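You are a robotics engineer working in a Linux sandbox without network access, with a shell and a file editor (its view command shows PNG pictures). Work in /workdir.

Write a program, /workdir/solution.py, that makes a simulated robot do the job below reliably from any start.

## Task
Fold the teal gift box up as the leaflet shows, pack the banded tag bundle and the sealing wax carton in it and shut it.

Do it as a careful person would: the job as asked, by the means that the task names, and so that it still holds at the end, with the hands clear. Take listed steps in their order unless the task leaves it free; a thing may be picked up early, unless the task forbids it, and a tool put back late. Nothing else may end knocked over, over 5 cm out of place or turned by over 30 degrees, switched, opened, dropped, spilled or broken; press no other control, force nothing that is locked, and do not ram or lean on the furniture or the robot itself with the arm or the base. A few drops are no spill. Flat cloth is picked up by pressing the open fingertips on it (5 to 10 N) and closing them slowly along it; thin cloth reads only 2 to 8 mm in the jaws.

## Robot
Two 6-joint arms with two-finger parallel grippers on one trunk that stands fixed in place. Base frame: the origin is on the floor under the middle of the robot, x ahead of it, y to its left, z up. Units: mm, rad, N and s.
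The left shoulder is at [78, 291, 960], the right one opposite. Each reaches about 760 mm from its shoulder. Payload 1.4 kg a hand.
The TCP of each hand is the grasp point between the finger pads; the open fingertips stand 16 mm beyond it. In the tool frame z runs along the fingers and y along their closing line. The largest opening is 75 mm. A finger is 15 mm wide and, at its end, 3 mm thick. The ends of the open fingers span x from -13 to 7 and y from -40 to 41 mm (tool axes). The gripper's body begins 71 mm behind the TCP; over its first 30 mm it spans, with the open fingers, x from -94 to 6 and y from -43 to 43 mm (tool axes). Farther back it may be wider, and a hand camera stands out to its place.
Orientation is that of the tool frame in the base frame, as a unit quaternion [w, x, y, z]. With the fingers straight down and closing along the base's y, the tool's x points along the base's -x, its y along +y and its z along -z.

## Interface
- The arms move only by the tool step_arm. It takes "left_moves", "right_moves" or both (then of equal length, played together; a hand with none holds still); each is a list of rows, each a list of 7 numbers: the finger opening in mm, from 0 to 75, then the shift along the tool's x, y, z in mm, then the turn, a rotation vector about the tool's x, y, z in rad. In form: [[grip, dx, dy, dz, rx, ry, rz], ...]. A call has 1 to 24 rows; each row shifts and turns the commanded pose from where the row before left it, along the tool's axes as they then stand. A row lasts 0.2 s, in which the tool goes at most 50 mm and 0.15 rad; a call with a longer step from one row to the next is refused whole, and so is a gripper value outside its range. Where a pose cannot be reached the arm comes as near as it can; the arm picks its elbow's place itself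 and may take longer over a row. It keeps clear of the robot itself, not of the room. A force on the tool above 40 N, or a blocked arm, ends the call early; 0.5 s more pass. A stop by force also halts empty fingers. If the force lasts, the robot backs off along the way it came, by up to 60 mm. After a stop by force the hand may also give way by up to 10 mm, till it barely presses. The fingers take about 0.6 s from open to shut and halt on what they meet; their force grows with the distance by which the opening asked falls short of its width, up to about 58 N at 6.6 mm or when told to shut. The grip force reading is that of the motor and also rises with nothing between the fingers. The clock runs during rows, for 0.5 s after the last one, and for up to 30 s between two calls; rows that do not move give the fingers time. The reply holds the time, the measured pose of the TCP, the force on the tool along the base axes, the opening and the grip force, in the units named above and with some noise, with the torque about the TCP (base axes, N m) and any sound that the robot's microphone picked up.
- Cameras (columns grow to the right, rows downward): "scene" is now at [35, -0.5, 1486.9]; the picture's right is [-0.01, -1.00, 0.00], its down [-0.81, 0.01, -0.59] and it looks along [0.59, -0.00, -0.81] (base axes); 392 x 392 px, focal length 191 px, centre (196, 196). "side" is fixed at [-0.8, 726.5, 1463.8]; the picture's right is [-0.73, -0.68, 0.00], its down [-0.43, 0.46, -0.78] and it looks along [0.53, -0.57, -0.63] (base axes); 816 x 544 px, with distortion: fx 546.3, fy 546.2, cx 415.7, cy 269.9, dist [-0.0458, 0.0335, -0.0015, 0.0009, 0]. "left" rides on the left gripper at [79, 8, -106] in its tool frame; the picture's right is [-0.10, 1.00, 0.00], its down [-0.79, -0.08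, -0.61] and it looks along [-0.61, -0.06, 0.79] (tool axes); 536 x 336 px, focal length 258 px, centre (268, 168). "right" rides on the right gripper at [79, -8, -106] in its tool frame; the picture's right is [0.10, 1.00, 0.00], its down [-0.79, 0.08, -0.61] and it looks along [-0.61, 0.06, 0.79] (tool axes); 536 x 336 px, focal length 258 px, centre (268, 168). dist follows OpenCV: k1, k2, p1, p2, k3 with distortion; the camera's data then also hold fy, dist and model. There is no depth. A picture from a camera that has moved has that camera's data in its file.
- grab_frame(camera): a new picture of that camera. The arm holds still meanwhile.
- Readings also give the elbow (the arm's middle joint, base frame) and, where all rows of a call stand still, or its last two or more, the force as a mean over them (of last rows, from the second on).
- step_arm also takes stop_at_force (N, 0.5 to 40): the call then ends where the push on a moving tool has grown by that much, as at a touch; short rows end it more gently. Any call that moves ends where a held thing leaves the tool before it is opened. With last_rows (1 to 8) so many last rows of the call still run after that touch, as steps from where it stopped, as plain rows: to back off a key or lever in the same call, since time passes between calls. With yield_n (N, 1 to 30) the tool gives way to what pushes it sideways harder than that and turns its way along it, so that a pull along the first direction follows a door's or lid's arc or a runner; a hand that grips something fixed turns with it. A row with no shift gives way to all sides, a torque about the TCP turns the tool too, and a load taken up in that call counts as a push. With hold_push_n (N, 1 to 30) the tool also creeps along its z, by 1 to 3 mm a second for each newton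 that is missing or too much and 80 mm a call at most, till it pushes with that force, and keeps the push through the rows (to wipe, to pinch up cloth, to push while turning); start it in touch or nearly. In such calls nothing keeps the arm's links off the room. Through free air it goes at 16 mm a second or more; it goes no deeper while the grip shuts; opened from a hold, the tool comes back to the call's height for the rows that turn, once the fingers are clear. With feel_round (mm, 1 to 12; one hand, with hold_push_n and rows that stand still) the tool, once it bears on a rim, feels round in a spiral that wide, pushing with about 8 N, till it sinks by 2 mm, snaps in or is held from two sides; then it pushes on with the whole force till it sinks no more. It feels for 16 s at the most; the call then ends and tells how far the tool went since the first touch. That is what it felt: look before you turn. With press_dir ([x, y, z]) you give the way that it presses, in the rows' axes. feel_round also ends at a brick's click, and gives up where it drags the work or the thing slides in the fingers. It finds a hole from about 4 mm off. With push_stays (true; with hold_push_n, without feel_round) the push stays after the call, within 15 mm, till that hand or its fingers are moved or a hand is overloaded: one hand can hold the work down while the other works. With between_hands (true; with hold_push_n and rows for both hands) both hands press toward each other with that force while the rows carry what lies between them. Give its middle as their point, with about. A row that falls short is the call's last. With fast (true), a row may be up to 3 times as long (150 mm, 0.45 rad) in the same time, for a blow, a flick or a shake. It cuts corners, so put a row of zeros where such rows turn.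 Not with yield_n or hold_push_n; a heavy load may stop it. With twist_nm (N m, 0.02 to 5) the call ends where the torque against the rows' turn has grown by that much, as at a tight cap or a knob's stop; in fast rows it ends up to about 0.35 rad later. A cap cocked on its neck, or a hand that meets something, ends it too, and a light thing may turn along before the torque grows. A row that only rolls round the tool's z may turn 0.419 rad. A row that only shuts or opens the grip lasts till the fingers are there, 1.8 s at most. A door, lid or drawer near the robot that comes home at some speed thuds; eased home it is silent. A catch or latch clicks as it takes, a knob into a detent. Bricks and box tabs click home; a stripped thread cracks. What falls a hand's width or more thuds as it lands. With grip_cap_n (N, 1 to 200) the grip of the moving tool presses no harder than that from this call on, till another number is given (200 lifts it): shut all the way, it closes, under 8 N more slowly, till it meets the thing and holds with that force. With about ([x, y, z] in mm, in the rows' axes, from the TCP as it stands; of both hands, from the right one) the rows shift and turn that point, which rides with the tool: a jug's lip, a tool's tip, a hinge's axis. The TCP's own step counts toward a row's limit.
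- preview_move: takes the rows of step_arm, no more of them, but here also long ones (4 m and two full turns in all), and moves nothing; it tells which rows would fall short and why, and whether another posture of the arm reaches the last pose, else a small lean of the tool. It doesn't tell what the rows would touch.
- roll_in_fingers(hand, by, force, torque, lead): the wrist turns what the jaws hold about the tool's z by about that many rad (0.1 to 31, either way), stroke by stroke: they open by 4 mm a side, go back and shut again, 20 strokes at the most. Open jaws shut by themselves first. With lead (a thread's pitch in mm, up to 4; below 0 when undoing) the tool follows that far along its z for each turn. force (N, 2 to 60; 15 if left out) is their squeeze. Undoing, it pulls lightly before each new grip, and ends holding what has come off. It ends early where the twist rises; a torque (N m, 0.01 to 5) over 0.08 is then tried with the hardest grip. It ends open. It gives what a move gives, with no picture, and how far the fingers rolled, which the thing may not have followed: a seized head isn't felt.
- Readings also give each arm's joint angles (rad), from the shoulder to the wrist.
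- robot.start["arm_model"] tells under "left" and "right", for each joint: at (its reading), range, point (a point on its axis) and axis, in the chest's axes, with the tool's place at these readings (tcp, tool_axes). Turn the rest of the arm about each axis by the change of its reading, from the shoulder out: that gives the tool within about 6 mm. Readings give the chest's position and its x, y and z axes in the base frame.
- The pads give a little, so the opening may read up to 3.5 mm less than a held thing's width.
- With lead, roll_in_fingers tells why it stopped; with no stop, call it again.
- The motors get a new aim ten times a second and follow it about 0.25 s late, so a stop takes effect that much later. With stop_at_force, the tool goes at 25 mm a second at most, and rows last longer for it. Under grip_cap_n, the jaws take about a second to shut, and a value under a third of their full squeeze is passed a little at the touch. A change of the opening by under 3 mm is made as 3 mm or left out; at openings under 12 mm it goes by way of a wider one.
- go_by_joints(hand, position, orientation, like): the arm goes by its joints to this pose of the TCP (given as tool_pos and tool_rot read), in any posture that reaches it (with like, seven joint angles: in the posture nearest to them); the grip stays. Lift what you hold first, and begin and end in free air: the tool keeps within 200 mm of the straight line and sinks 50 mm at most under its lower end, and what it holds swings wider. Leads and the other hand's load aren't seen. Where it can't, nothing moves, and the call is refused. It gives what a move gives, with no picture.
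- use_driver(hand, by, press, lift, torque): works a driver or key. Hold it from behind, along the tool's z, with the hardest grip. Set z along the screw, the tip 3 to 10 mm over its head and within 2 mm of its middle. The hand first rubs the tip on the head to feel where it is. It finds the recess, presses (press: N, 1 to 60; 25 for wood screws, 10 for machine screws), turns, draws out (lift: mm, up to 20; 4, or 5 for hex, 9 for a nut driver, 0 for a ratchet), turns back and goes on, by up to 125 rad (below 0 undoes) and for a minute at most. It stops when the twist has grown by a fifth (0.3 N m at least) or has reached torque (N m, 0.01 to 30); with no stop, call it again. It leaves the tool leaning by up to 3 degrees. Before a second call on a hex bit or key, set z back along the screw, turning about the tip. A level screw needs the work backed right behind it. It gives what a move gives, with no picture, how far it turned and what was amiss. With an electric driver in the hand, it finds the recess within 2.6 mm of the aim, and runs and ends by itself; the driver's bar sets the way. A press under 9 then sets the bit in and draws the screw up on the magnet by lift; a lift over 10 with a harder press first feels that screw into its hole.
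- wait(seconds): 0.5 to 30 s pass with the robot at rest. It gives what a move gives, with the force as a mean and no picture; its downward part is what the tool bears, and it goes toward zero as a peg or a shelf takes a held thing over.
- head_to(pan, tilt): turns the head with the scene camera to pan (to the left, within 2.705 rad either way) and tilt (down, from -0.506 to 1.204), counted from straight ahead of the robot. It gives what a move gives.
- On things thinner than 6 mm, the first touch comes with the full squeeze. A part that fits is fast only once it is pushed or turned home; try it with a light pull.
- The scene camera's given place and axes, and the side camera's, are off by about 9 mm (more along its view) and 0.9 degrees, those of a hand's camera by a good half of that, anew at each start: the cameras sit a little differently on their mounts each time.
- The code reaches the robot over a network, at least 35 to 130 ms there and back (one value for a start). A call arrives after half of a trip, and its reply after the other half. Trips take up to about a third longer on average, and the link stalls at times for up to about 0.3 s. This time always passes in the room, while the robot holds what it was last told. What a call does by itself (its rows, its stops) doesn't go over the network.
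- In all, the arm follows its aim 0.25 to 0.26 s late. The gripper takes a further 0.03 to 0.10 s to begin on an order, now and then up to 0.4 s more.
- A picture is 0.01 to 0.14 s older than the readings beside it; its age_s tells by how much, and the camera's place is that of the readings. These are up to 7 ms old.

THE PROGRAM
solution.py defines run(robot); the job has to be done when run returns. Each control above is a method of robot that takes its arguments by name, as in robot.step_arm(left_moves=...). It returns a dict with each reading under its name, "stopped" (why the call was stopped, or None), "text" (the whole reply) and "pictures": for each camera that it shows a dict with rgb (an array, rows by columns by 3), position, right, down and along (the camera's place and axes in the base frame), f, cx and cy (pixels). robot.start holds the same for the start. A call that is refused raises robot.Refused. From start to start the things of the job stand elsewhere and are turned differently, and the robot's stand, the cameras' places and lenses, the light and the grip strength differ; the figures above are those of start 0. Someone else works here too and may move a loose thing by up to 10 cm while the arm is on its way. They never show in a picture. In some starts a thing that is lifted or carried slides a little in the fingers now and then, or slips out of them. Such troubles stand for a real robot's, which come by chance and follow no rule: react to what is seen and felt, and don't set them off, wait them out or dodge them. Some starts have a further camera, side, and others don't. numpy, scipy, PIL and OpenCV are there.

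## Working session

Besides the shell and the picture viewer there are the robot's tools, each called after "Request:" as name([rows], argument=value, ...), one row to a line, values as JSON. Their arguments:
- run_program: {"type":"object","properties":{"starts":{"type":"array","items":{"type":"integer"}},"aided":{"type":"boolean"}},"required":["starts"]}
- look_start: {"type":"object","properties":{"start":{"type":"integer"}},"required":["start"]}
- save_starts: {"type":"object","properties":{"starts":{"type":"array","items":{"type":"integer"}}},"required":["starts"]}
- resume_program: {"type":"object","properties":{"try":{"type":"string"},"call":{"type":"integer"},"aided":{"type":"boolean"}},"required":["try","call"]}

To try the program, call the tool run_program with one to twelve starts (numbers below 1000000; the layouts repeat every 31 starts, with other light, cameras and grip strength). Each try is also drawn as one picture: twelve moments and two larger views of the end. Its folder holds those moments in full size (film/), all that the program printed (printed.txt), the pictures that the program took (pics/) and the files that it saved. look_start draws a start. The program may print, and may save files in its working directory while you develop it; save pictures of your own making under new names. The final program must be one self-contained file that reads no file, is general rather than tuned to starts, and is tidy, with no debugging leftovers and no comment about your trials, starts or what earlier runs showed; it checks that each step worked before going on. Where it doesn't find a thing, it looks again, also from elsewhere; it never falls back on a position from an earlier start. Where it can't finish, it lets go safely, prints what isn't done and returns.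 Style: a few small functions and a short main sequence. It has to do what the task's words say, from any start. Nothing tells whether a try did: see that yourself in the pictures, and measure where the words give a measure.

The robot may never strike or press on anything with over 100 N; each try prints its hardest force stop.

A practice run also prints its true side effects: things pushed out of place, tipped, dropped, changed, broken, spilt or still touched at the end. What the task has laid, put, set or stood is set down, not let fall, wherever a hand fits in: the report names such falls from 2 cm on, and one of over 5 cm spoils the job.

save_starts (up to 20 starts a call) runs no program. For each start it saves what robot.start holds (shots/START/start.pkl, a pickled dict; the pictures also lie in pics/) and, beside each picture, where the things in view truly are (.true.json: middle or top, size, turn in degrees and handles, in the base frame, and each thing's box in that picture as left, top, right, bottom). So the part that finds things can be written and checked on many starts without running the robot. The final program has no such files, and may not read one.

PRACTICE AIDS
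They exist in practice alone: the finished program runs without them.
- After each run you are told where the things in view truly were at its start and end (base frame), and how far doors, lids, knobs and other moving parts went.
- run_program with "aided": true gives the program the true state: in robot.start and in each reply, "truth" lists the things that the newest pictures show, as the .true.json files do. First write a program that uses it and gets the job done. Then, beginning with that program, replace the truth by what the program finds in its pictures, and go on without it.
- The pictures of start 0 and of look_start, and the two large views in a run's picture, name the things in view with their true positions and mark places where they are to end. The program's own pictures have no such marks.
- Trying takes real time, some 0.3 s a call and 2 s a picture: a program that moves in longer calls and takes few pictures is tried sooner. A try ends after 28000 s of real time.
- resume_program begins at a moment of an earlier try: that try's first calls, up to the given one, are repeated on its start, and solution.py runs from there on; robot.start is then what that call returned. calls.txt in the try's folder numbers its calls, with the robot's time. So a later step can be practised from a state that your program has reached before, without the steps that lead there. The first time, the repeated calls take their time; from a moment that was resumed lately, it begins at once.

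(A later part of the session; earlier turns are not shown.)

```bash
cd /workdir; cat src/h_front.py src/k_main.py
```

```text
# ---------------------------------------------------------------- the front wall

FRONT = ('front', 'top', 'inner')
LOCKED = {'near': 90, 'far': 90, 'near front ear': 90, 'far front ear': 90, 'front': 90, 'top': 86, 'inner': 94}

# Strokes of two open, leaning fingers, 0.6 s a line: the lower fingertip's place (inward from the front crease, and up),
# the hand's tilt, its opening, and its push inward and down.
RAISE = [(-80, 8.5, 54, 75, 0, 0), (-52, 8, 54, 75, .5, 0), (-37, 13, 54, 75, 2, -2), (-24, 21, 52, 75, 3, -2.5), (-11, 26, 50, 75, 4, -2),
         (1, 28, 48, 75, 5, -1)]
# The roll, in legs. The wall is let out a little while the hand bears down, so that the ears sink and don't slip away.
ROLL = [[(-17, 21.5, 46, 75, .5, 0), (-5.5, 24.5, 50, 73, 5.1, -3.7), (4, 25, 49, 75, 6.3, -4)],
        [(4, 28, 50, 67, 5, -1.7), (-1.5, 27, 42, 57, 2.7, 1.9)],
        [(-12.5, 25, 35, 52, .3, 4.7), (-17, 22.5, 33, 48.5, 2.7, 6.2)],
        [(-15.5, 23.5, 30, 45.5, 4.8, 6.1), (-9.5, 22.5, 13, 41.5, 5.1, 3.9)],
        [(-3, 25.5, 1, 33, 5.8, 3.5), (2, 21, 4.5, 27, 4.7, 2.7), (-1.4, 12, 10, 0, 3.6, 3.9)],
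        [(-1.4, 19, 10, 0, 2.2, 5.5), (-1.4, 24, 1, 0, 1.7, 7.5), (-1.4, 17, -12, 0, .2, 7.5)]]
STANDING = {'front': 90, 'top': 45, 'inner': 45}


def hoist_move(rig):
    """The jaws take the standing inner wall and hoist the front wall a little by it, while the base is held down."""
    def build(less, **option):
        at, rest = across((0, 0), 90, **option), bent(rig, 'top')

        def on_wall(front, width, force=0, radius=14, grip=None):
            lean = max(90 - rest - front, less - 10)
            half = (90 - lean - front) / 2
            _, v, z = apply(panel_frames({'front': front, 'top': half, 'inner': half})['inner'], (0, -144.3 - radius, 0))
            return at(v, z, lean, width, push=(force * sin(front), force * cos(front)), pace=14, grip=grip)
        start, swing = rig.belief.angles()['front'], [on_wall(front, 3, 4.3, grip=0) for front in (18, 55 - .7 * less)]
        return dict(above=[on_wall(start, 40, radius=70)], down=[on_wall(start, 40).but(pace=30)], grip=still(on_wall(start, 3, grip=0), 5),
                    swing=swing + still(swing[-1], 10), free=[on_wall(20, 3, grip=0), *still(on_wall(20, 56), 2), on_wall(20, 56, radius=70).but(pace=30)])
    folds = {stage: {'front': front, 'top': 25, 'inner': 25} for stage, front in (('swing', 46), ('free', 20))}
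    return Move(rig, RIGHT, build, FRONT, folds, press_move(rig, LEFT, [(0, -30), (0, -10), (0, 10)], 17),
                along=((0, -25, 25), .0005), pitch=(range(-40, 41, 10), .002), flip=FLIPS, less=((0, 10, 18), .002))


def way_out(at):
    """Aims that draw the lower finger out from under a front wall as it springs back."""
    return [at(-14, 24, 48, 75, -1, pace=20), at(-45, 26, 48, 75, -1), at(-76, 34, 52, 75, -1), at(-86, 64, 52, 75, -1)]


def raise_move(rig):
    """The lower of two leaning fingers pushes the front wall up against the ears, while the base is held down."""
    def build(**option):
        at = across((0, -86.6), 90, **option)
        swing = stroke(at, *RAISE)
        return dict(above=way_out(at)[-1:], near=[at(-90, 40, 54, 75, -1), at(*RAISE[0][:4], -1, pace=15)],
                    swing=swing + still(swing[-1], 2), stay=still(swing[-1], 10), out=way_out(at))
    return Move(rig, RIGHT, build, FRONT, dict.fromkeys(('swing', 'stay'), STANDING), press_move(rig, LEFT, [(0, 15), (0, 35), (0, 55)], 17),
                along=((0, -12, 12, -30, 30), .001), pitch=(range(-40, 41, 10), .002), flip=FLIPS)


def upright_move(rig, side):
    return pinch_move(rig, LEFT, 20, ((0, 20, 40), 0), (0,), [side])


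def roll_move(rig, side):
    """The lower of two leaning fingers stands the front wall up, and the upper one turns the inner wall down over the ears,
    while a side wall is held upright."""
    def build(**option):
        at, ready = across((0, -86.6), 90, **option), (-38, 23.5, 47, 75, 0, 0)
        legs = {k: stroke(at, before[-1], *leg) for k, (before, leg) in enumerate(zip([[ready], *ROLL], ROLL))}
        return {'above': way_out(at)[-1:], 'near': [at(-78, 26, 50, 75, -1), at(*ready[:4], -1, pace=20)], **legs, 'out': way_out(at),
                'free': [*still(at(3, 19, 0, 44), 2), at(3, 76, 0, 44)]}
    folds = {**dict.fromkeys(('above', 'near', 'out'), {**STANDING, 'front': 45}), 0: {**LOCKED, **STANDING},
             **dict.fromkeys((1, 2, 3, 4, 5, 'free'), LOCKED)}
    return Move(rig, RIGHT, build, ('base', *FRONT), folds, upright_move(rig, side),
                along=((0, -12, 12), .001), pitch=(range(-40, 41, 10), .002), flip=FLIPS)


def roll_moves(rig):
    return [roll_move(rig, side) for side in SIDES]


def click_move(rig, along=0):
    def build(flip, pitch, lean):
        aim = Aim((along, -83.3, 54 + 7.5 * abs(sin(pitch))), hand_axes(180 * flip, lean, 0, pitch), 36, push=(0, 0, -24), pace=8)
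        return dict(above=[aim.eased(0, 0, 28)], press=landing(aim) + still(aim, 4),
                    harder=still(aim.but(push=(0, 0, -31)), 4), free=[aim.eased(), aim.eased(0, 0, 28)])
    return Move(rig, LEFT, build, CREASES, flip=FLIPS, pitch=PITCHES, lean=(range(-20, 21, 10), .004))


def hoist_front(rig):
    """Creases the front wall so far that a finger gets under it."""
    move = hoist_move(rig)
    make_room(rig, [move], lambda: [raise_move(rig), *roll_moves(rig)], .02)
    move.begin()
    move.do('above', 'down', grip_cap_n=200)
    move.do('grip', grip_cap_n=25)
    move.do('swing', brace=.7)
    move.let_go()
    move.holder.let_go()
    rig.belief.expect('front', 22, 8)
    expect_bent(rig, 'top', bent(rig, 'top') - 4, 8)
    sight(rig, RIGHT, 5, 2.5)


def see_front_open(rig, move, sides):
    """Takes both hands off a front wall that springs back."""
    move.do('out', grip_cap_n=200) or move.do('out')
    move.holder.let_go()
    expect_all(rig, {'near front ear': 80, 'far front ear': 80, **sides}, 5)
    rig.belief.expect('front', 47, 8)
    expect_bent(rig, 'top', 88, 9)
    sight(rig, RIGHT, 6, 3)


def raise_front(rig):
    """Stands the front wall up, so that its crease keeps it half up."""
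    move = raise_move(rig)
    make_room(rig, [move], lambda: roll_moves(rig), .02)
    move.begin()
    if move.do('above', 'near', 'swing', brace=.7, grip_cap_n=200):
        lag = np.clip(-rig.off_aim(RIGHT, move.aims['swing'][-1])[1], -5, 12)
        move.aims['stay'] = [aim.shifted(0, lag, 0) for aim in move.aims['stay']]
        move.do('stay', brace=.7)
    see_front_open(rig, move, {'near': 75, 'far': 75})


def set_upright(rig, side):
    """A side wall stays nearer to upright after a pinch, as its crease has some friction."""
    move = upright_move(rig, side)
    move.begin()
    move.take_hold() and move.let_go()
    rig.belief.expect(SIDES[side], 81, 3)


def roll_over(rig, side):
    """Turns the inner wall down, steering the soft arm by where its lower fingertip has got to; tells whether the wall stays."""
    move, trim = roll_move(rig, side), np.zeros(3)
    move.begin()
    move.do('above', 'near', grip_cap_n=32)
    for leg in range(len(ROLL)):
        end = move.aims[leg][-1]
        move.aims[leg] = [aim.shifted(*trim) for aim in move.aims[leg]]
        move.do(leg, brace=.7, grip_cap_n=32 if leg < len(ROLL) - 1 else 200)
        width = rig.arms[RIGHT].width
        off = rig.off_aim(RIGHT, end.but(point=(0, np.copysign(width / 2, end.point[1]), TIP))) * (0, 1, 1)
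        trim -= .62 * np.clip(off, -15, 15)
        if end.place[2] + off[2] > 47 or leg == 4 and width > 31:
            break
    if not 6 < width < 14:
        move.aims['out'].insert(0, move.aims[leg][-1].eased().but(grip=min(width + 20, 75)))
        see_front_open(rig, move, {SIDES[side]: 82, SIDES[-side]: 77})
        return False
    move.let_go()
    move.holder.let_go()
    expect_all(rig, LOCKED, 4)
    sight(rig, RIGHT, 6, 3)
    if rig.belief.angles()['front'] > 78 and bent(rig, 'top') > 155:
        return True
    expect_all(rig, dict.fromkeys(('near', 'far', 'near front ear', 'far front ear'), 81), 3)
    return False


def click_home(rig):
    """Presses on the top of the front wall till both tabs have clicked into the base."""
    for attempt, along in enumerate((0, -45, 45)):
        if rig.heard.count('click') < 2:
            move = click_move(rig, along)
            move.begin()
            move.do('above', 'press', *['harder'] * (attempt > 0), 'free') or move.let_go()
            sight(rig, move.hand)
    return 'click' in rig.heard


def lock_front(rig):
    """Each stroke tips the side walls that are not held outward, so they are held in turn."""
    rig.heard, held = '', 0
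    for attempt in range(12):
        if rig.belief.angles()['front'] < 17 - attempt:
            hoist_front(rig)
        elif rig.belief.angles()['front'] < 37:
            raise_front(rig)
            held = 0
        else:
            make_room(rig, roll_moves(rig), enough=.04 - .01 * attempt)
            if not held:
                held = min(SIDES, key=lambda side: roll_move(rig, side).fitness(rig.belief.place[None])[0])
                set_upright(rig, held)
            held = -held
            if roll_over(rig, held) and click_home(rig):
                expect_all(rig, LOCKED, 1)
                rig.belief.fixed = tuple(LOCKED)
                rig.belief.loosen(('near back ear', 'far back ear'), 9)
                return
    raise Trouble('the inner wall does not lock')


# ---------------------------------------------------------------- the job

# Where each hand hovers to learn its own errors from the flat blank: u, v, height, roll.
VIEWS = {RIGHT: [(-40, -130, 110, 0), (30, -120, 70, 55), (-80, -90, 65, -55)],
         LEFT: [(-20, 60, 110, 0), (0, 210, 80, -50), (0, -60, 70, 50), (50, 20, 65, -65)]}


def survey(rig):
    rig.table = Table(rig, search(rig, (450, 170, 5), (190, 210, 54)))
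    for hand, views in VIEWS.items():
        for view in views:
            view_move(rig, hand, *view).begin()
        rig.park(hand)
    picture = rig.picture('scene')
    rig.table = Table(rig, picture if rig.look('scene', picture) else search(rig, rig.belief.place.copy(), (112, 112, 36)))


def front_moves(rig):
    return [*roll_moves(rig), fold_move(rig, 'top')]


def fold_sides(rig):
    """The inner wall's crease is eased first, while the blank still lies flat."""
    fold(rig, 'inner', lambda: [fold_move(rig, name) for name in SIDES.values()])
    first, second = sorted(SIDES.values(), key=lambda name: -fold_move(rig, name).fitness(rig.belief.place[None])[0])
    fold(rig, first, lambda: [fold_move(rig, second)])
    fold(rig, second, lambda: front_moves(rig))
    fold(rig, first)


def fold_front(rig):
    ears = [name for name in CREASES if name.endswith(' ear')]
    make_room(rig, [ear_move(rig, name) for name in ears], lambda: front_moves(rig), .03)
    fold_ears(rig, ears, lambda: front_moves(rig))
    fold(rig, 'top', lambda: roll_moves(rig))
    fold_ears(rig, [name for name in ears if 'front' in name], lambda: roll_moves(rig))
    lock_front(rig)


def fold_lid(rig):
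    names = ['flap', 'far wing', 'near wing', 'far wing']
    for i, name in enumerate(names):
        fold(rig, name, lambda: [fold_move(rig, later) for later in names[i + 1:3]])


def pack_box(rig):
    pack(rig, lambda: lid_moves(rig))


def shut_box(rig):
    fold_lid(rig)
    fold_ears(rig, ['far back ear', 'near back ear'])
    make_room(rig, [lift_move(rig), *lid_moves(rig)], enough=.05)
    shut(rig)


def withdraw(rig):
    """Eases off, opens the jaws and takes both hands away."""
    for hand in HANDS:
        T = rig.tool(hand)
        here = Aim(apply(T, FINGERTIPS), T[:3, :3], min(rig.arms[hand].width + 15, 75))
        rig.go({hand: [here, here]}, pose(), grip_cap_n=200)
        rig.rise(hand, 110)
    rig.park(*HANDS)


STEPS = [('find the blank', survey), ('fold up the sides', fold_sides), ('fold in the ears and lock the front wall', fold_front),
         ("fold up the lid's wings and flap", fold_lid), ('pack the tag bundle and the wax carton', pack_box), ('shut the box', shut_box)]


def run(robot):
    rig = Rig(robot)
    for done, (_, step) in enumerate(STEPS):
        try:
            step(rig)
        except Exception as trouble:
            print(f'Stopped: {trouble}. Not done:', '; '.join(name for name, _ in STEPS[done:]) + '.')
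            break
    else:
        print('The box is folded, packed and shut.')
    with suppress(Exception):
        withdraw(rig)
```

```bash
cd /workdir; cat src/d_move.py src/f_plan.py
```

```text
# ---------------------------------------------------------------- moving

APART = 45          # mm that the arms keep between them


class Aim:
    """A point of the tool at a place, with the tool's axes, its opening and the force it pushes with.

    `pace` is in mm a row. `grip` is the opening to ask for where the jaws are to press on something.
    """

    def __init__(self, place, axes, opening, point=FINGERTIPS, push=(0, 0, 0), pace=40, grip=None):
        self.place, self.axes, self.opening, self.grip = vec(*place), axes, opening, grip
        self.point, self.push, self.pace = vec(*point), vec(*push), pace

    def tool(self):
        return pose(self.place - self.axes @ self.point, self.axes)

    def order(self):
        return self.opening if self.grip is None else self.grip

    def balls(self, coarse=False):
        return moved(self.tool(), hand_balls(round(self.opening), coarse))

    def but(self, **changes):
        return Aim(**{**vars(self), **changes})

    def shifted(self, *by):
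        return self.but(place=self.place + by)

    def eased(self, *by):
        """The same without a push, and perhaps shifted."""
        return self.but(place=self.place + (by or 0), push=(0, 0, 0), pace=30)

    def seen_from(self, frame):
        return self.but(place=apply(frame, self.place), axes=frame[:3, :3] @ self.axes, push=frame[:3, :3] @ self.push)


def still(aim, rows):
    """Keeps an aim up for some rows, stirring a little against the joints' friction."""
    return [aim.shifted(0, 0, .3 * (i % 2)) for i in range(rows)]


def landing(aim):
    """Comes down on a spot without a push, which would lead the soft arm astray in the air, and presses only then."""
    touch = aim.eased(0, 0, -3).but(pace=5)
    return [aim.eased(0, 0, 9), touch, touch.shifted(0, 0, -.3), aim.but(push=aim.push * min(1, 5 / norm(aim.push))), aim]


class Arm:
    """Turns wanted joint angles into rows, allowing for the joints' friction and give."""

    def __init__(self, hand):
        self.hand, self.slack, self.bias = hand, np.zeros(6), np.zeros(6)

    def read(self, reply):
        w, *axis = vec(*reply[self.hand + '_tool_rot'])
        turn = 2 * np.arctan2(norm(axis), w) * vec(*axis) / max(norm(axis), 1e-9)
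        self.measured = pose(reply[self.hand + '_tool_pos'], rot(turn))
        self.q, self.width = backward(self.hand, self.measured), reply[self.hand + '_gripper_width']

    def start_afresh(self, lost=True):
        """After a stop the robot's commanded pose is known only roughly, till the next rest in free air."""
        self.wanted, self.command, self.push, self.lost = self.q, self.measured, np.zeros(3), lost

    def bearable(self, q, point, push):
        """As much of a push as the arm can keep up between calls without counting as blocked."""
        lead = forward(self.hand, pushing(self.hand, q, point, push)) - forward(self.hand, q)
        return push * min(1, 82 / max(norm(lead[:3, 3]), 1))

    def command_for(self, q, point, push):
        self.slack = np.clip(self.slack + (q - self.wanted) / .002, -1, 1)
        self.wanted, self.push = q, push
        return forward(self.hand, pushing(self.hand, q, point, push) + STICTION * self.slack + self.bias)

    def rows_needed(self, command, speed):
        D = inv(self.command) @ command
        return int(max(norm(D[:3, 3]) / 49, norm(rotvec(D[:3, :3])) / .148) / speed) + 1

    def rows_to(self, command, count):
        rows = []
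        for left in range(count, 0, -1):
            D = inv(self.command) @ command
            row = np.r_[np.round(D[:3, 3] / left, 1), np.round(rotvec(D[:3, :3]) / left, 3)]
            self.command = self.command @ nudge(row)
            rows.append([float(self.opening), *map(float, row)])
        return rows


class Rig:
    """The robot, with what is known of it and of the box."""

    def __init__(self, robot):
        self.robot, self.arms, self.heard, self.table = robot, {h: Arm(h) for h in HANDS}, '', None
        pictures = robot.start['pictures']
        self.take(robot.start)
        for arm in self.arms.values():
            arm.start_afresh(False)
            arm.opening = 75
        self.given_mounts = {h: inv(self.arms[h].measured) @ camera_pose(pictures[h]) for h in HANDS}
        self.belief = Belief({h: find_mount(pictures[h], h) for h in HANDS})

    def take(self, reply):
        self.reply = reply
        for arm in self.arms.values():
            arm.read(reply)

    def tool(self, hand):
        return self.belief.tool(hand, self.arms[hand].q)

    def aimed(self, hand):
        return self.belief.tool(hand, self.arms[hand].wanted)

    def send(self, rows, options):
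        """Runs rows; tells whether all were done."""
        total = len(next(iter(rows.values())))
        for i in range(0, total, 24):
            self.take(self.robot.step_arm(**{h + '_moves': r[i:i + 24] for h, r in rows.items()}, **options))
            self.heard += str(self.reply.get('heard') or '')
            short = [h for h in rows if self.reply['stopped'] or any(key.startswith(h + ' hand') for key in self.reply)]
            if short:
                for h in short if i + 24 >= total else rows:
                    self.arms[h].start_afresh()
                return False
        return True

    def play(self, path, **options):
        """Runs a list of {hand: (joints, opening, point, push)}; tells whether all of it was done."""
        rows = {h: [] for h in path[0]}
        for i, moment in enumerate(path):
            pause, commands = i == len(path) - 1 or max(map(len, rows.values())) > 20, {}
            for h, (q, opening, point, push) in moment.items():
                arm = self.arms[h]
                arm.opening = np.clip(opening, 0, 75)
                commands[h] = arm.command_for(q, point, arm.bearable(q, point, push) if pause else push)
            count = max(self.arms[h].rows_needed(commands[h], 2 if options.get('fast') else 1) for h in rows)
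            rows = {h: rows[h] + self.arms[h].rows_to(commands[h], count) for h in rows}
            if pause:
                if not self.send(rows, options):
                    return False
                rows = {h: [] for h in rows}
        return True

    def go(self, ways, frame=None, **options):
        """Takes each hand straight through its list of aims, both in step. Aims are in the box's frame unless another is given."""
        frame = self.belief.box() if frame is None else frame
        now, path = {h: (self.aimed(h), self.arms[h].push) for h in ways}, []
        for aims in zip(*ways.values()):
            legs, count = {}, 1
            for h, aim in zip(ways, aims):
                aim, (T, push) = aim.seen_from(frame), now[h]
                start, turn = apply(T, aim.point), rotvec(aim.axes @ T[:3, :3].T)
                count = max(count, norm(aim.place - start) / aim.pace, norm(aim.tool()[:3, 3] - T[:3, 3]) / 40,
                            norm(turn) / min(.12, aim.pace / 250), norm(aim.push - push) / 6)
                legs[h], now[h] = (aim, start, T[:3, :3], turn, push), (aim.tool(), aim.push)
            for t in np.linspace(0, 1, int(np.ceil(count - 1e-3)) + 1)[1:]:
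                path.append({h: (self.belief.joints(h, aim.but(place=start + t * (aim.place - start), axes=rot(t * turn) @ R).tool()),
                                 aim.order(), aim.point, push + t * (aim.push - push))
                             for h, (aim, start, R, turn, push) in legs.items()})
        return self.play(path, **options)

    def outer_share(self, hand, aim):
        """What share of a downward push is borne by the finger that does not hold the aim's point."""
        across = turned(self.tool(hand), -2 * aim.point * (0, 1, 0)) / 1000
        force, torque = (vec(*self.reply[hand + key]) for key in ('_wrist_force', '_wrist_torque'))
        full = np.cross(across, (0, 0, max(force[2], 10)))
        return .5 + torque @ full / (full @ full)

    def off_aim(self, hand, aim):
        """By how much the hand's point lies beyond an aim, in the box's frame."""
        return apply(inv(self.belief.box()) @ self.tool(hand), aim.point) - aim.place

    def settle(self, hand):
        """Learns from a rest in free air by how much the arm misses its aim."""
        arm = self.arms[hand]
        if arm.lost or abs(arm.wanted - arm.q).max() > .025:
            arm.wanted, arm.command, arm.lost = arm.q, arm.measured @ inv(forward(hand, arm.wanted)) @ arm.command, False
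        arm.bias = np.clip(arm.bias + .5 * (arm.wanted - arm.q), -.012, .012)

    def reachable_above(self, hand, T, height):
        """Joint angles with the fingertips above those of T, leant outward as far as the wrist needs."""
        tips = apply(T, FINGERTIPS)
        tips[2] = max(tips[2], TABLE + height)
        out = tips - SHOULDER[hand]
        heading, best = np.degrees(np.arctan2(out[1], out[0])), None
        for lean in (*range(0, 61, 5), *range(-5, -31, -5)):
            q = self.belief.joints(hand, Aim(tips, leaning(lean, heading) @ T[:3, :3], 0).tool())
            if best is None or joint_room(q) > joint_room(best):
                best = q
            if joint_room(q) > .06:
                break
        return best

    def between(self, hand, start, goal):
        """Joint angles from one posture to another, never lower than the line between both ends."""
        ends = [apply(forward(hand, q), FINGERTIPS) for q in (start, goal)]
        way = []
        for t in np.linspace(0, 1, int(max(abs(goal - start).max() / .2, norm(ends[1] - ends[0]) / 50)) + 2)[1:]:
            q = start + t * (goal - start)
            T = forward(hand, q)
            sunk = (1 - t) * ends[0][2] + t * ends[1][2] - apply(T, FINGERTIPS)[2]
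            higher = backward(hand, pose((0, 0, sunk)) @ T)
            way.append(higher if sunk > 1 and joint_room(higher) > .02 else q)
        return way

    def commanded_balls(self, hand):
        arm = self.arms[hand]
        return arm_balls(hand, backward(hand, arm.command), arm.opening)

    def route(self, hand, goal, opening):
        """A way to those joint angles that keeps clear of the robot, the other arm and the box."""
        start, other = self.arms[hand].wanted, self.commanded_balls(OTHER[hand])
        frames, to_box, best = panel_frames(self.belief.angles()), inv(self.belief.box()), (-np.inf, None)

        def room(q):
            balls, own = arm_balls(hand, q, opening), moved(to_box @ self.belief.tool(hand, q), hand_balls(round(opening), True))
            return min(body_room(hand, balls), gap(balls, other) - APART, box_gap(own, frames) - 8)

        def aside(q, swing, up):
            return self.reachable_above(hand, pose((0, 0, up)) @ self.belief.tool(hand, q - vec(swing, 0, 0, 0, 0, 0)), 0)

        enough = min(room(start), room(goal), 0) - 1
        for swing, up in ((0, 0), (.25, 0), (0, 80), (.5, 40), (.25, 150), (.8, 100), (.5, 220)):
            stops = [start, aside(start, swing, up), aside(goal, swing, up), goal] if swing or up else [start, goal]
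            way = [q for a, b in zip(stops, stops[1:]) for q in self.between(hand, a, b)]
            least = min(map(room, way))
            if least > best[0] and min(map(joint_room, way)) > -.02:
                best = (least, way)
            if best[0] > enough:
                break
        return best[1] or [goal]

    def rise(self, hand, height):
        """Lifts a hand straight up if its fingertips are lower than that."""
        if apply(self.aimed(hand), FINGERTIPS)[2] < TABLE + height - 3:
            T = self.belief.tool(hand, self.reachable_above(hand, self.aimed(hand), height))
            self.go({hand: [Aim(apply(T, FINGERTIPS), T[:3, :3], self.arms[hand].opening)]}, pose())

    def travel(self, hand, aim, height=80, frame=None, gently=False):
        """Takes a hand over the top of the box to rest above an aim."""
        frame = self.belief.box() if frame is None else frame
        goal = self.reachable_above(hand, frame @ aim.tool(), height)
        self.belief.new_posture(hand)
        for _ in range(3):
            self.rise(hand, min(height, 80))
            way = self.route(hand, goal, aim.opening)
            if self.play([{hand: (q, aim.order(), FINGERTIPS, np.zeros(3))} for q in way + way[-1:]], fast=not gently):
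                return self.settle(hand)
            self.rise(hand, 130)
        raise Trouble(f'the {hand} arm cannot get through')

    def park(self, *hands):
        for h in hands:
            out = 50 if h == LEFT else -35
            aim = Aim(SHOULDER[h] + (290 * cos(out), 290 * sin(out), -20), hand_axes(90 + out, 20, out), 75)
            if norm(self.aimed(h)[:3, 3] - aim.tool()[:3, 3]) > 30:
                self.travel(h, aim, 190, pose())

    def picture(self, camera):
        picture = dict(self.robot.grab_frame(camera=camera)['pictures'][camera], name=camera)
        if camera in HANDS:
            picture['joints'] = backward(camera, camera_pose(picture) @ inv(self.given_mounts[camera]))
        picture['arms'] = {h: (arm.q, arm.width) for h, arm in self.arms.items()}
        return self.prepared(picture)

    def prepared(self, picture):
        """Adds to a picture how teal each pixel is, with nan where the robot's own arms may be."""
        hidden, to_camera = np.zeros(picture['rgb'].shape[:2], np.uint8), inv(self.belief.camera(picture))
        for h, (q, width) in picture['arms'].items():
            balls = moved(to_camera @ self.belief.tool(h, q) @ inv(forward(h, q)), arm_balls(h, q, width, False))
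            for ball in balls[balls[:, 2] > 50 + balls[:, 3]]:
                radius = (ball[3] + (1.5 if h == picture['name'] else 8)) * picture['f'] * norm(ball[:3]) / ball[2] ** 2
                cv2.circle(hidden, tuple(int(v) for v in project(picture, ball[:3])), int(radius) + 1, 1, -1)
        if picture['name'] in HANDS:
            hidden[int(project(picture, apply(inv(self.belief.mounts[picture['name']]), (8, 0, -63)))[1]):] = 1
        else:
            platform = apply(to_camera, [(x, y, 860) for x, y in ((160, 416), (160, -416), (0, -416), (0, 416))])
            cv2.fillConvexPoly(hidden, project(picture, platform).astype(np.int32), 1)
        picture['teal'], picture['blue'] = tealness(picture['rgb'])
        picture['teal'][hidden > 0] = np.nan
        return picture

    def look(self, camera, picture=None):
        """Updates the belief from one picture; tells whether the box was seen as believed."""
        return self.belief.see(picture or self.picture(camera), min(apply(self.tool(h), FINGERTIPS)[2] for h in HANDS) > TABLE + 45)


# ---------------------------------------------------------------- choosing how to do a thing

PITCHES, FLIPS = (range(-30, 31, 10), .002), ((0, 1), 0)
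BULK = 26           # so many of a hand's balls belong to its body and camera


class Move:
    """The ways in which a hand could do one thing, perhaps while the other makes the move `holder`.

    build(**option) gives the aims, stage by stage, from 'above' to 'free'. Each choice is a pair: its values
< truncated 7 characters > their cost per unit. The fingers may meet the panels in `touches`; `folds` tells for some stages which
    creases stand otherwise by their end. A way's score is the arm's room to its limits (rad) less the costs.
    """

    def __init__(self, rig, hand, build, touches=(), folds=(), holder=None, **choices):
        self.rig, self.hand, self.build, self.holder = rig, hand, build, holder
        self.options = [dict(zip(choices, values)) for values in product(*[values for values, _ in choices.values()])]
        built = [build(**option) for option in self.options]
        self.tools, self.points, self.pushes, balls = (
            np.array([[get(aims[-1]) for aims in stages.values()] for stages in built])
            for get in (Aim.tool, lambda aim: aim.point, lambda aim: aim.push, lambda aim: aim.balls(True)))
        clear = (balls[:, :, :BULK, 2] - balls[:, :, :BULK, 3]).min((1, 2))
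        for k, stage in enumerate(built[0]):
            frames = panel_frames({**rig.belief.angles(), **dict(folds).get(stage, {})})
            clear = np.min([clear, box_gap(balls[:, k, :BULK], frames) - 4, box_gap(balls[:, k, BULK:], frames, touches)], 0)
        self.costs = .012 * np.maximum(6 - clear, 0) + [sum(norm(option[key]) * choices[key][1] for key in option) for option in self.options]

    def asked(self, boxes):
        """The joint angles at the end of each stage, and those to ask for there."""
        q = self.rig.belief.joints(self.hand, boxes @ self.tools)
        return q, pushing(self.hand, q, self.points, turned(boxes, self.pushes))

    def scores(self, places):
        """For each place of the box, the score of each option."""
        hand, boxes = self.hand, flat_pose(*places.T)[:, None, None]
        (q, asked), tools = self.asked(boxes), boxes @ self.tools
        tips = turned(tools, self.points) + tools[..., :3, 3]
        pin, other = map(self.rig.table.inside, (tips, tips - turned(tools, self.points * (0, 2, 0))))
        borne = np.where(self.pushes[..., 2] < -7, np.minimum(pin, abs(other + 14) - 14) / 200 + .01, 1)
        room = np.min([joint_room(q), joint_room(asked), borne], 0).min(-1)
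        far = np.maximum(norm((tips - SHOULDER[hand])[..., :2], axis=-1).max(-1) - 420, 0)
        costs = self.costs + .0002 * far + .004 * abs(q[..., 0, :] - self.rig.arms[hand].q).max(-1)
        hopeful = (room > -.05) & (costs < .3)
        room[hopeful] = np.minimum(room[hopeful], .05 + body_room(hand, arm_balls(hand, asked[hopeful], 75)).min(-1) / 200)
        return np.minimum(room, .14) - 4 * np.maximum(.04 - room, 0) - costs

    def spaces(self, place, numbers, stages=slice(None)):
        """The balls that the arm fills in the course of some options."""
        asked = self.asked(flat_pose(*place))[1][numbers][:, stages]
        return arm_balls(self.hand, asked, 60)[:, :, 7:].reshape(len(numbers), -1, 4).astype(np.float32)

    def ways(self, places, tries=3):
        """For each place the best score, the option that has it, and the holder's option that keeps clear of that."""
        if not self.holder:
            return [(own.max(), own.argmax(), None) for own in self.scores(places)]
        found = []
        for place, own, other in zip(places, self.scores(places), self.holder.scores(places)):
            mine, theirs = np.argsort(-own)[:tries], np.argsort(-other)[:60]
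            near = np.maximum(APART + 12 - gap(self.spaces(place, mine)[:, None], self.holder.spaces(place, theirs, [0, -2])), 0)
            both = .8 * np.minimum.outer(own[mine], other[theirs]) + .2 * np.maximum.outer(own[mine], other[theirs]) - .004 * near
            i, k = divmod(both.argmax(), len(theirs))
            found.append((both.max(), mine[i], theirs[k]))
        return found

    def fitness(self, places):
        return vec(*[way[0] for way in self.ways(places)])

    def choose(self):
        self.score, own, other = self.ways(self.rig.belief.place[None], 10)[0]
        self.settle_on(own)
        if self.holder:
            self.holder.settle_on(other)

    def settle_on(self, number):
        self.number, self.option, self.space = number, self.options[number], self.spaces(self.rig.belief.place, [number])[0]

    def rebuild(self):
        self.aims = self.build(**self.option)

    def do(self, *stages, brace=0, meanwhile='hold', **options):
        """Runs some stages. The holder meets that share of their sideways push, and may go through a stage of its own."""
        ways = {self.hand: [aim for stage in stages for aim in self.aims[stage]]}
        if brace:
            holds = self.holder.aims[meanwhile][-(meanwhile == 'hold'):]
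            ways[self.holder.hand] = [hold.but(push=hold.push - brace * aim.push * (1, 1, 0))
                                      for aim, hold in zip(ways[self.hand], holds + holds[-1:] * len(ways[self.hand]))]
        return self.rig.go(ways, **options)

    def come(self):
        """Brings the hand above its work; tells whether it had far to go."""
        self.rebuild()
        rig, above = self.rig, self.aims['above'][0]
        far = rig.arms[self.hand].lost or abs(rig.belief.joints(self.hand, rig.belief.box() @ above.tool()) - rig.arms[self.hand].q).max() > .3
        if far:
            rig.travel(self.hand, above)
        return far

    def take_hold(self):
        if 'grip' in self.aims:
            self.do('above', 'down', grip_cap_n=200)
            self.do('grip', grip_cap_n=32)
            if not 1 < self.rig.arms[self.hand].width + 3.5 < 14:
                self.let_go()
                return False
            return self.do('hold')
        return self.do('above', 'down', 'hold')

    def let_go(self):
        return self.do('free', grip_cap_n=200) or self.do('free')

    def lag(self, stage):
        """How far the hand is from the end of a stage."""
        return norm(self.rig.off_aim(self.hand, self.aims[stage][-1]))

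    def begin(self, choose=True):
        """Brings the hand above its work and the holder into touch, and makes the aims from a fresh look."""
        holder = self.holder
        for _ in range(4):
            if choose:
                self.choose()
            if gap(self.rig.commanded_balls(OTHER[self.hand]), self.space) < APART + 4:
                self.rig.park(OTHER[self.hand])
            if self.come() or holder:
                self.do('above', grip_cap_n=200)
                if not sight(self.rig, self.hand, 2, 1):
                    continue
            if holder:
                holder.come()
                if not (holder.take_hold() and sight(self.rig, self.hand, 2, 1)):
                    continue
                holder.landed = self.rig.off_aim(holder.hand, holder.aims['hold'][-1])
            return self.rebuild()
        raise Trouble('the hands do not get to the box')


def across(origin, heading, along, pitch, flip):
    """A maker of aims for jaws that close along x, which runs from `origin` toward `heading`.

    `tilt` swings the fingertips toward +x. `finger` is -1 or 1 for the tip on that side, 0 for the middle.
    """
    frame, s, corner = flat_pose(*origin, heading, 0), -1 if flip else 1, 7.5 * abs(sin(pitch))

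    def at(x, z, tilt, width, finger=0, push=(0, 0), pace=40, grip=None):
        return Aim((x - corner * sin(tilt), along, z + corner * cos(tilt)), hand_axes(180 * flip, tilt, 0, pitch * s), width,
                   (0, finger * s * width / 2, TIP), (push[0], 0, push[1]), pace, grip).seen_from(frame)
    return at


def stroke(at, *lines):
    """Aims for the lower one of two leaning fingers, three from each line to the next.

    A line holds the fingertip's place (ahead and up), the hand's tilt, its opening, and its push ahead and down.
    """
    return [at(x, z, tilt, width, -1, (ahead, -down), grip=width * (width > 14))
            for a, b in zip(lines, lines[1:]) for x, z, tilt, width, ahead, down in np.linspace(a, b, 4)[1:]]


def touching(frames, name, spot, axes, width=0, point=FINGERTIPS, drop=0):
    """The aim at which a finger just touches a panel's outer face near a spot, and the way out from there."""
    back = np.maximum(-frames[name][:3, 2], (-1, -1, 1e-6))
    back /= norm(back)
    place = apply(frames[name], (*spot, 0))
    place[2] = max(place[2] - drop, 5)
    aim = Aim(place + 50 * back, axes, width, point)
    balls, out = aim.balls()[hand_balls(round(width))[:, 1] * point[1] >= 0], 50.
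    for _ in range(25):
        free = panel_gap(balls, frames, name)
        if free < .2 or out < -15:
            break
        out, balls = out - free, balls - free * np.r_[back, 0]
    return aim.but(place=place + out * back), back


def bearing(rig, hand, u, v):
    """The heading from a shoulder to a spot, in the box's frame."""
    x, y, _ = apply(inv(rig.belief.box()), SHOULDER[hand])
    return np.degrees(np.arctan2(v - y, u - x))


def view_move(rig, hand, u, v, height, roll):
    heading = bearing(rig, hand, u, v)

    def build(lean, nearer):
        return dict(above=[Aim((u - nearer * cos(heading), v - nearer * sin(heading), height), hand_axes(heading + 90 + roll, lean, heading), 75)])
    return Move(rig, hand, build, lean=(range(0, 46, 5), .001), nearer=((0, -40, 40, 80, 120), .0004))


def press_move(rig, hand, spots, force, folds=()):
    """Shut fingers press on one of the spots, which are given best first."""
    def build(spot, roll, lean, toward):
        aim = Aim((*spots[spot], 4), hand_axes(heading + 90 + roll, lean, heading + toward), 0, push=(0, 0, -force))
        return dict(above=[aim.eased(0, 0, 72)], down=landing(aim)[:3], hold=landing(aim)[3:], free=[aim.eased(0, 0, 1), aim.eased(0, 0, 72)])
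    heading = bearing(rig, hand, *spots[0])
    return Move(rig, hand, build, ('base',) if abs(spots[0][1]) < 80 else ('base', 'back', 'lid'), dict.fromkeys(('down', 'hold'), dict(folds)),
                spot=(range(len(spots)), .002), roll=((-80, -40, 0, 40, 80), 0), lean=((5, 20, 35, 48), .0006), toward=((-35, 0, 35), 0))


def pinch_move(rig, hand, force, alongs, tilts=(), sides=(1, -1)):
    """The jaws take a side wall and press it down. With tilts for the hand to choose from, they set it upright."""
    def build(side, along, pitch, flip, tilt):
        at, angle = across((94 * side, 0), 90 - 90 * side, along * side, pitch, flip), rig.belief.angles()[SIDES[side]]
        x, tilt = 25 * cos(angle), tilt if tilts else (angle - 90) / 2
        shut, loose = at(0 if tilts else x, 25, tilt, 3, grip=0), at(x + .25 * max(tilt, 0), 25, tilt, 40, pace=25)
        return dict(above=[loose.shifted(0, 0, 50)], down=[loose], grip=still(shut, 6), hold=[shut.but(push=(0, 0, -force))],
                    free=[shut, loose, loose, loose.eased(0, 0, 50)])
    return Move(rig, hand, build, tuple(SIDES.values()), side=(sides, 0), along=alongs, pitch=PITCHES, flip=FLIPS,
                tilt=(tilts or (0,), .004))


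# ---------------------------------------------------------------- moving the box to where the arms reach

SIDES = {1: 'far', -1: 'near'}


def standing(rig):
    return [side for side, name in SIDES.items() if rig.belief.angles()[name] > 60]


def table_room(rig, places):
    """By how much (mm) the box would have more room at each place than it needs from other things and the table's edge."""
    frames, boxes = panel_frames(rig.belief.angles()), flat_pose(*places.T)
    shadow = [apply(frames[name], raised(rim[::4])) for name, rim in RIMS.items()]
    if rig.belief.angles()['front'] < 75:
        shadow.append(raised([(u, -190) for u in (-60, 0, 60)] + [(150, v) for v in (-130, -65, 0, 65, 130)]))
    inside = rig.table.inside(apply(boxes, raised([(-94, -87), (-94, 87), (0, 220)]))) + (15, 15, -35)
    return np.minimum(rig.table.room(apply(boxes, np.vstack(shadow))).min(1) - 12, inside.min(1))


def make_room(rig, needs, wishes=list, enough=.08):
    """Moves the box if the needed moves are hard where it lies, to where they, and the wished ones, are easier. Tells whether it did."""
    here = rig.belief.place.copy()
    room = table_room(rig, here[None])[0]
    if room > -6 and min(move.fitness(here[None])[0] for move in needs) > enough:
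        return False
    shifts = product(range(-120, 121, 30), range(-200, 201, 40), range(-54, 55, 18) if standing(rig) else (0,))
    shifts = np.array(sorted(shifts, key=norm))
    fits = [table_room(rig, here + t * shifts) > min(room - 2, 0) * (t < 1) for t in (.33, .67, 1)]
    shifts = shifts[np.all(fits, 0) | ~shifts.any(1)]
    effort = abs(shifts) @ (.00005, .00005, .00015)
    effort[0] = .01 * max(-room - 6, 0) - .015
    promise = np.min([move.scores(here + shifts).max(1) for move in needs], 0) - effort
    best = np.unique(np.r_[0, np.argsort(-promise)[:30]])
    places = here + shifts[best]
    value = np.min([move.fitness(places) for move in needs], 0) - effort[best]
    for move in wishes():
        value += .2 * np.clip(move.fitness(places), -.05, .1)
    movers = ([pinch_move(rig, hand, 0, ((0, -35, 35), .0003), sides=standing(rig)) for hand in HANDS] if standing(rig) else
              [press_move(rig, LEFT, [(0, 40), (-40, 40), (40, 40)], 7.5)])
    carried = np.hstack([mover.scores(places) for mover in movers])
    carried = np.minimum(carried, carried[0])
    value[1:] += np.minimum(carried[1:].max(1), 0)
    if value.argmax():
        which, number = divmod(carried[value.argmax()].argmax(), len(movers[0].options))
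        movers[which].settle_on(number)
        rig.park(OTHER[movers[which].hand])
        for _ in range(3):
            shift_box(rig, movers[which], places[value.argmax()])
            if norm((rig.belief.place - places[value.argmax()])[:2]) < 22:
                break
    return value.argmax() > 0


def shift_box(rig, mover, goal):
    """Slides the box over the table, by a side wall or under a pressing finger."""
    belief, hand = rig.belief, mover.hand
    mover.begin(choose=False)
    if not mover.take_hold():
        return
    start, hold, before = belief.place.copy(), mover.aims['hold'][-1], rig.tool(hand)
    held = hold.place + rig.off_aim(hand, hold)
    toward = np.r_[(goal - start)[:2], 0] / norm((goal - start)[:2] + 1e-6)
    carried = 1 if 'grip' in mover.aims else .69        # card under a pressing finger lags behind
    goal = start + (goal - start) / carried * (1, 1, 'grip' in mover.aims)
    drag = -.6 * hold.push[2] * toward
    way = [hold.seen_from(flat_pose(*(start + t * (goal - start)))) for t in (.05, .25, .5, .75, 1)]
    rig.go({hand: [aim.but(push=aim.push + drag, pace=18) for aim in way] + way[-1:]}, pose())
    D = rig.tool(hand) @ inv(before)
    belief.place[2] += np.degrees(np.arctan2(D[1, 0] - D[0, 1], D[0, 0] + D[1, 1])) * ('grip' in mover.aims)
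    belief.place[:2] += carried * (apply(rig.tool(hand), hold.point) - apply(belief.box(), held))[:2]
    mover.let_go()
    if 'grip' in mover.aims:
        belief.expect(SIDES[mover.option['side']], 80, 3)
    sight(rig, hand, 8 / carried, 4 / carried)
```

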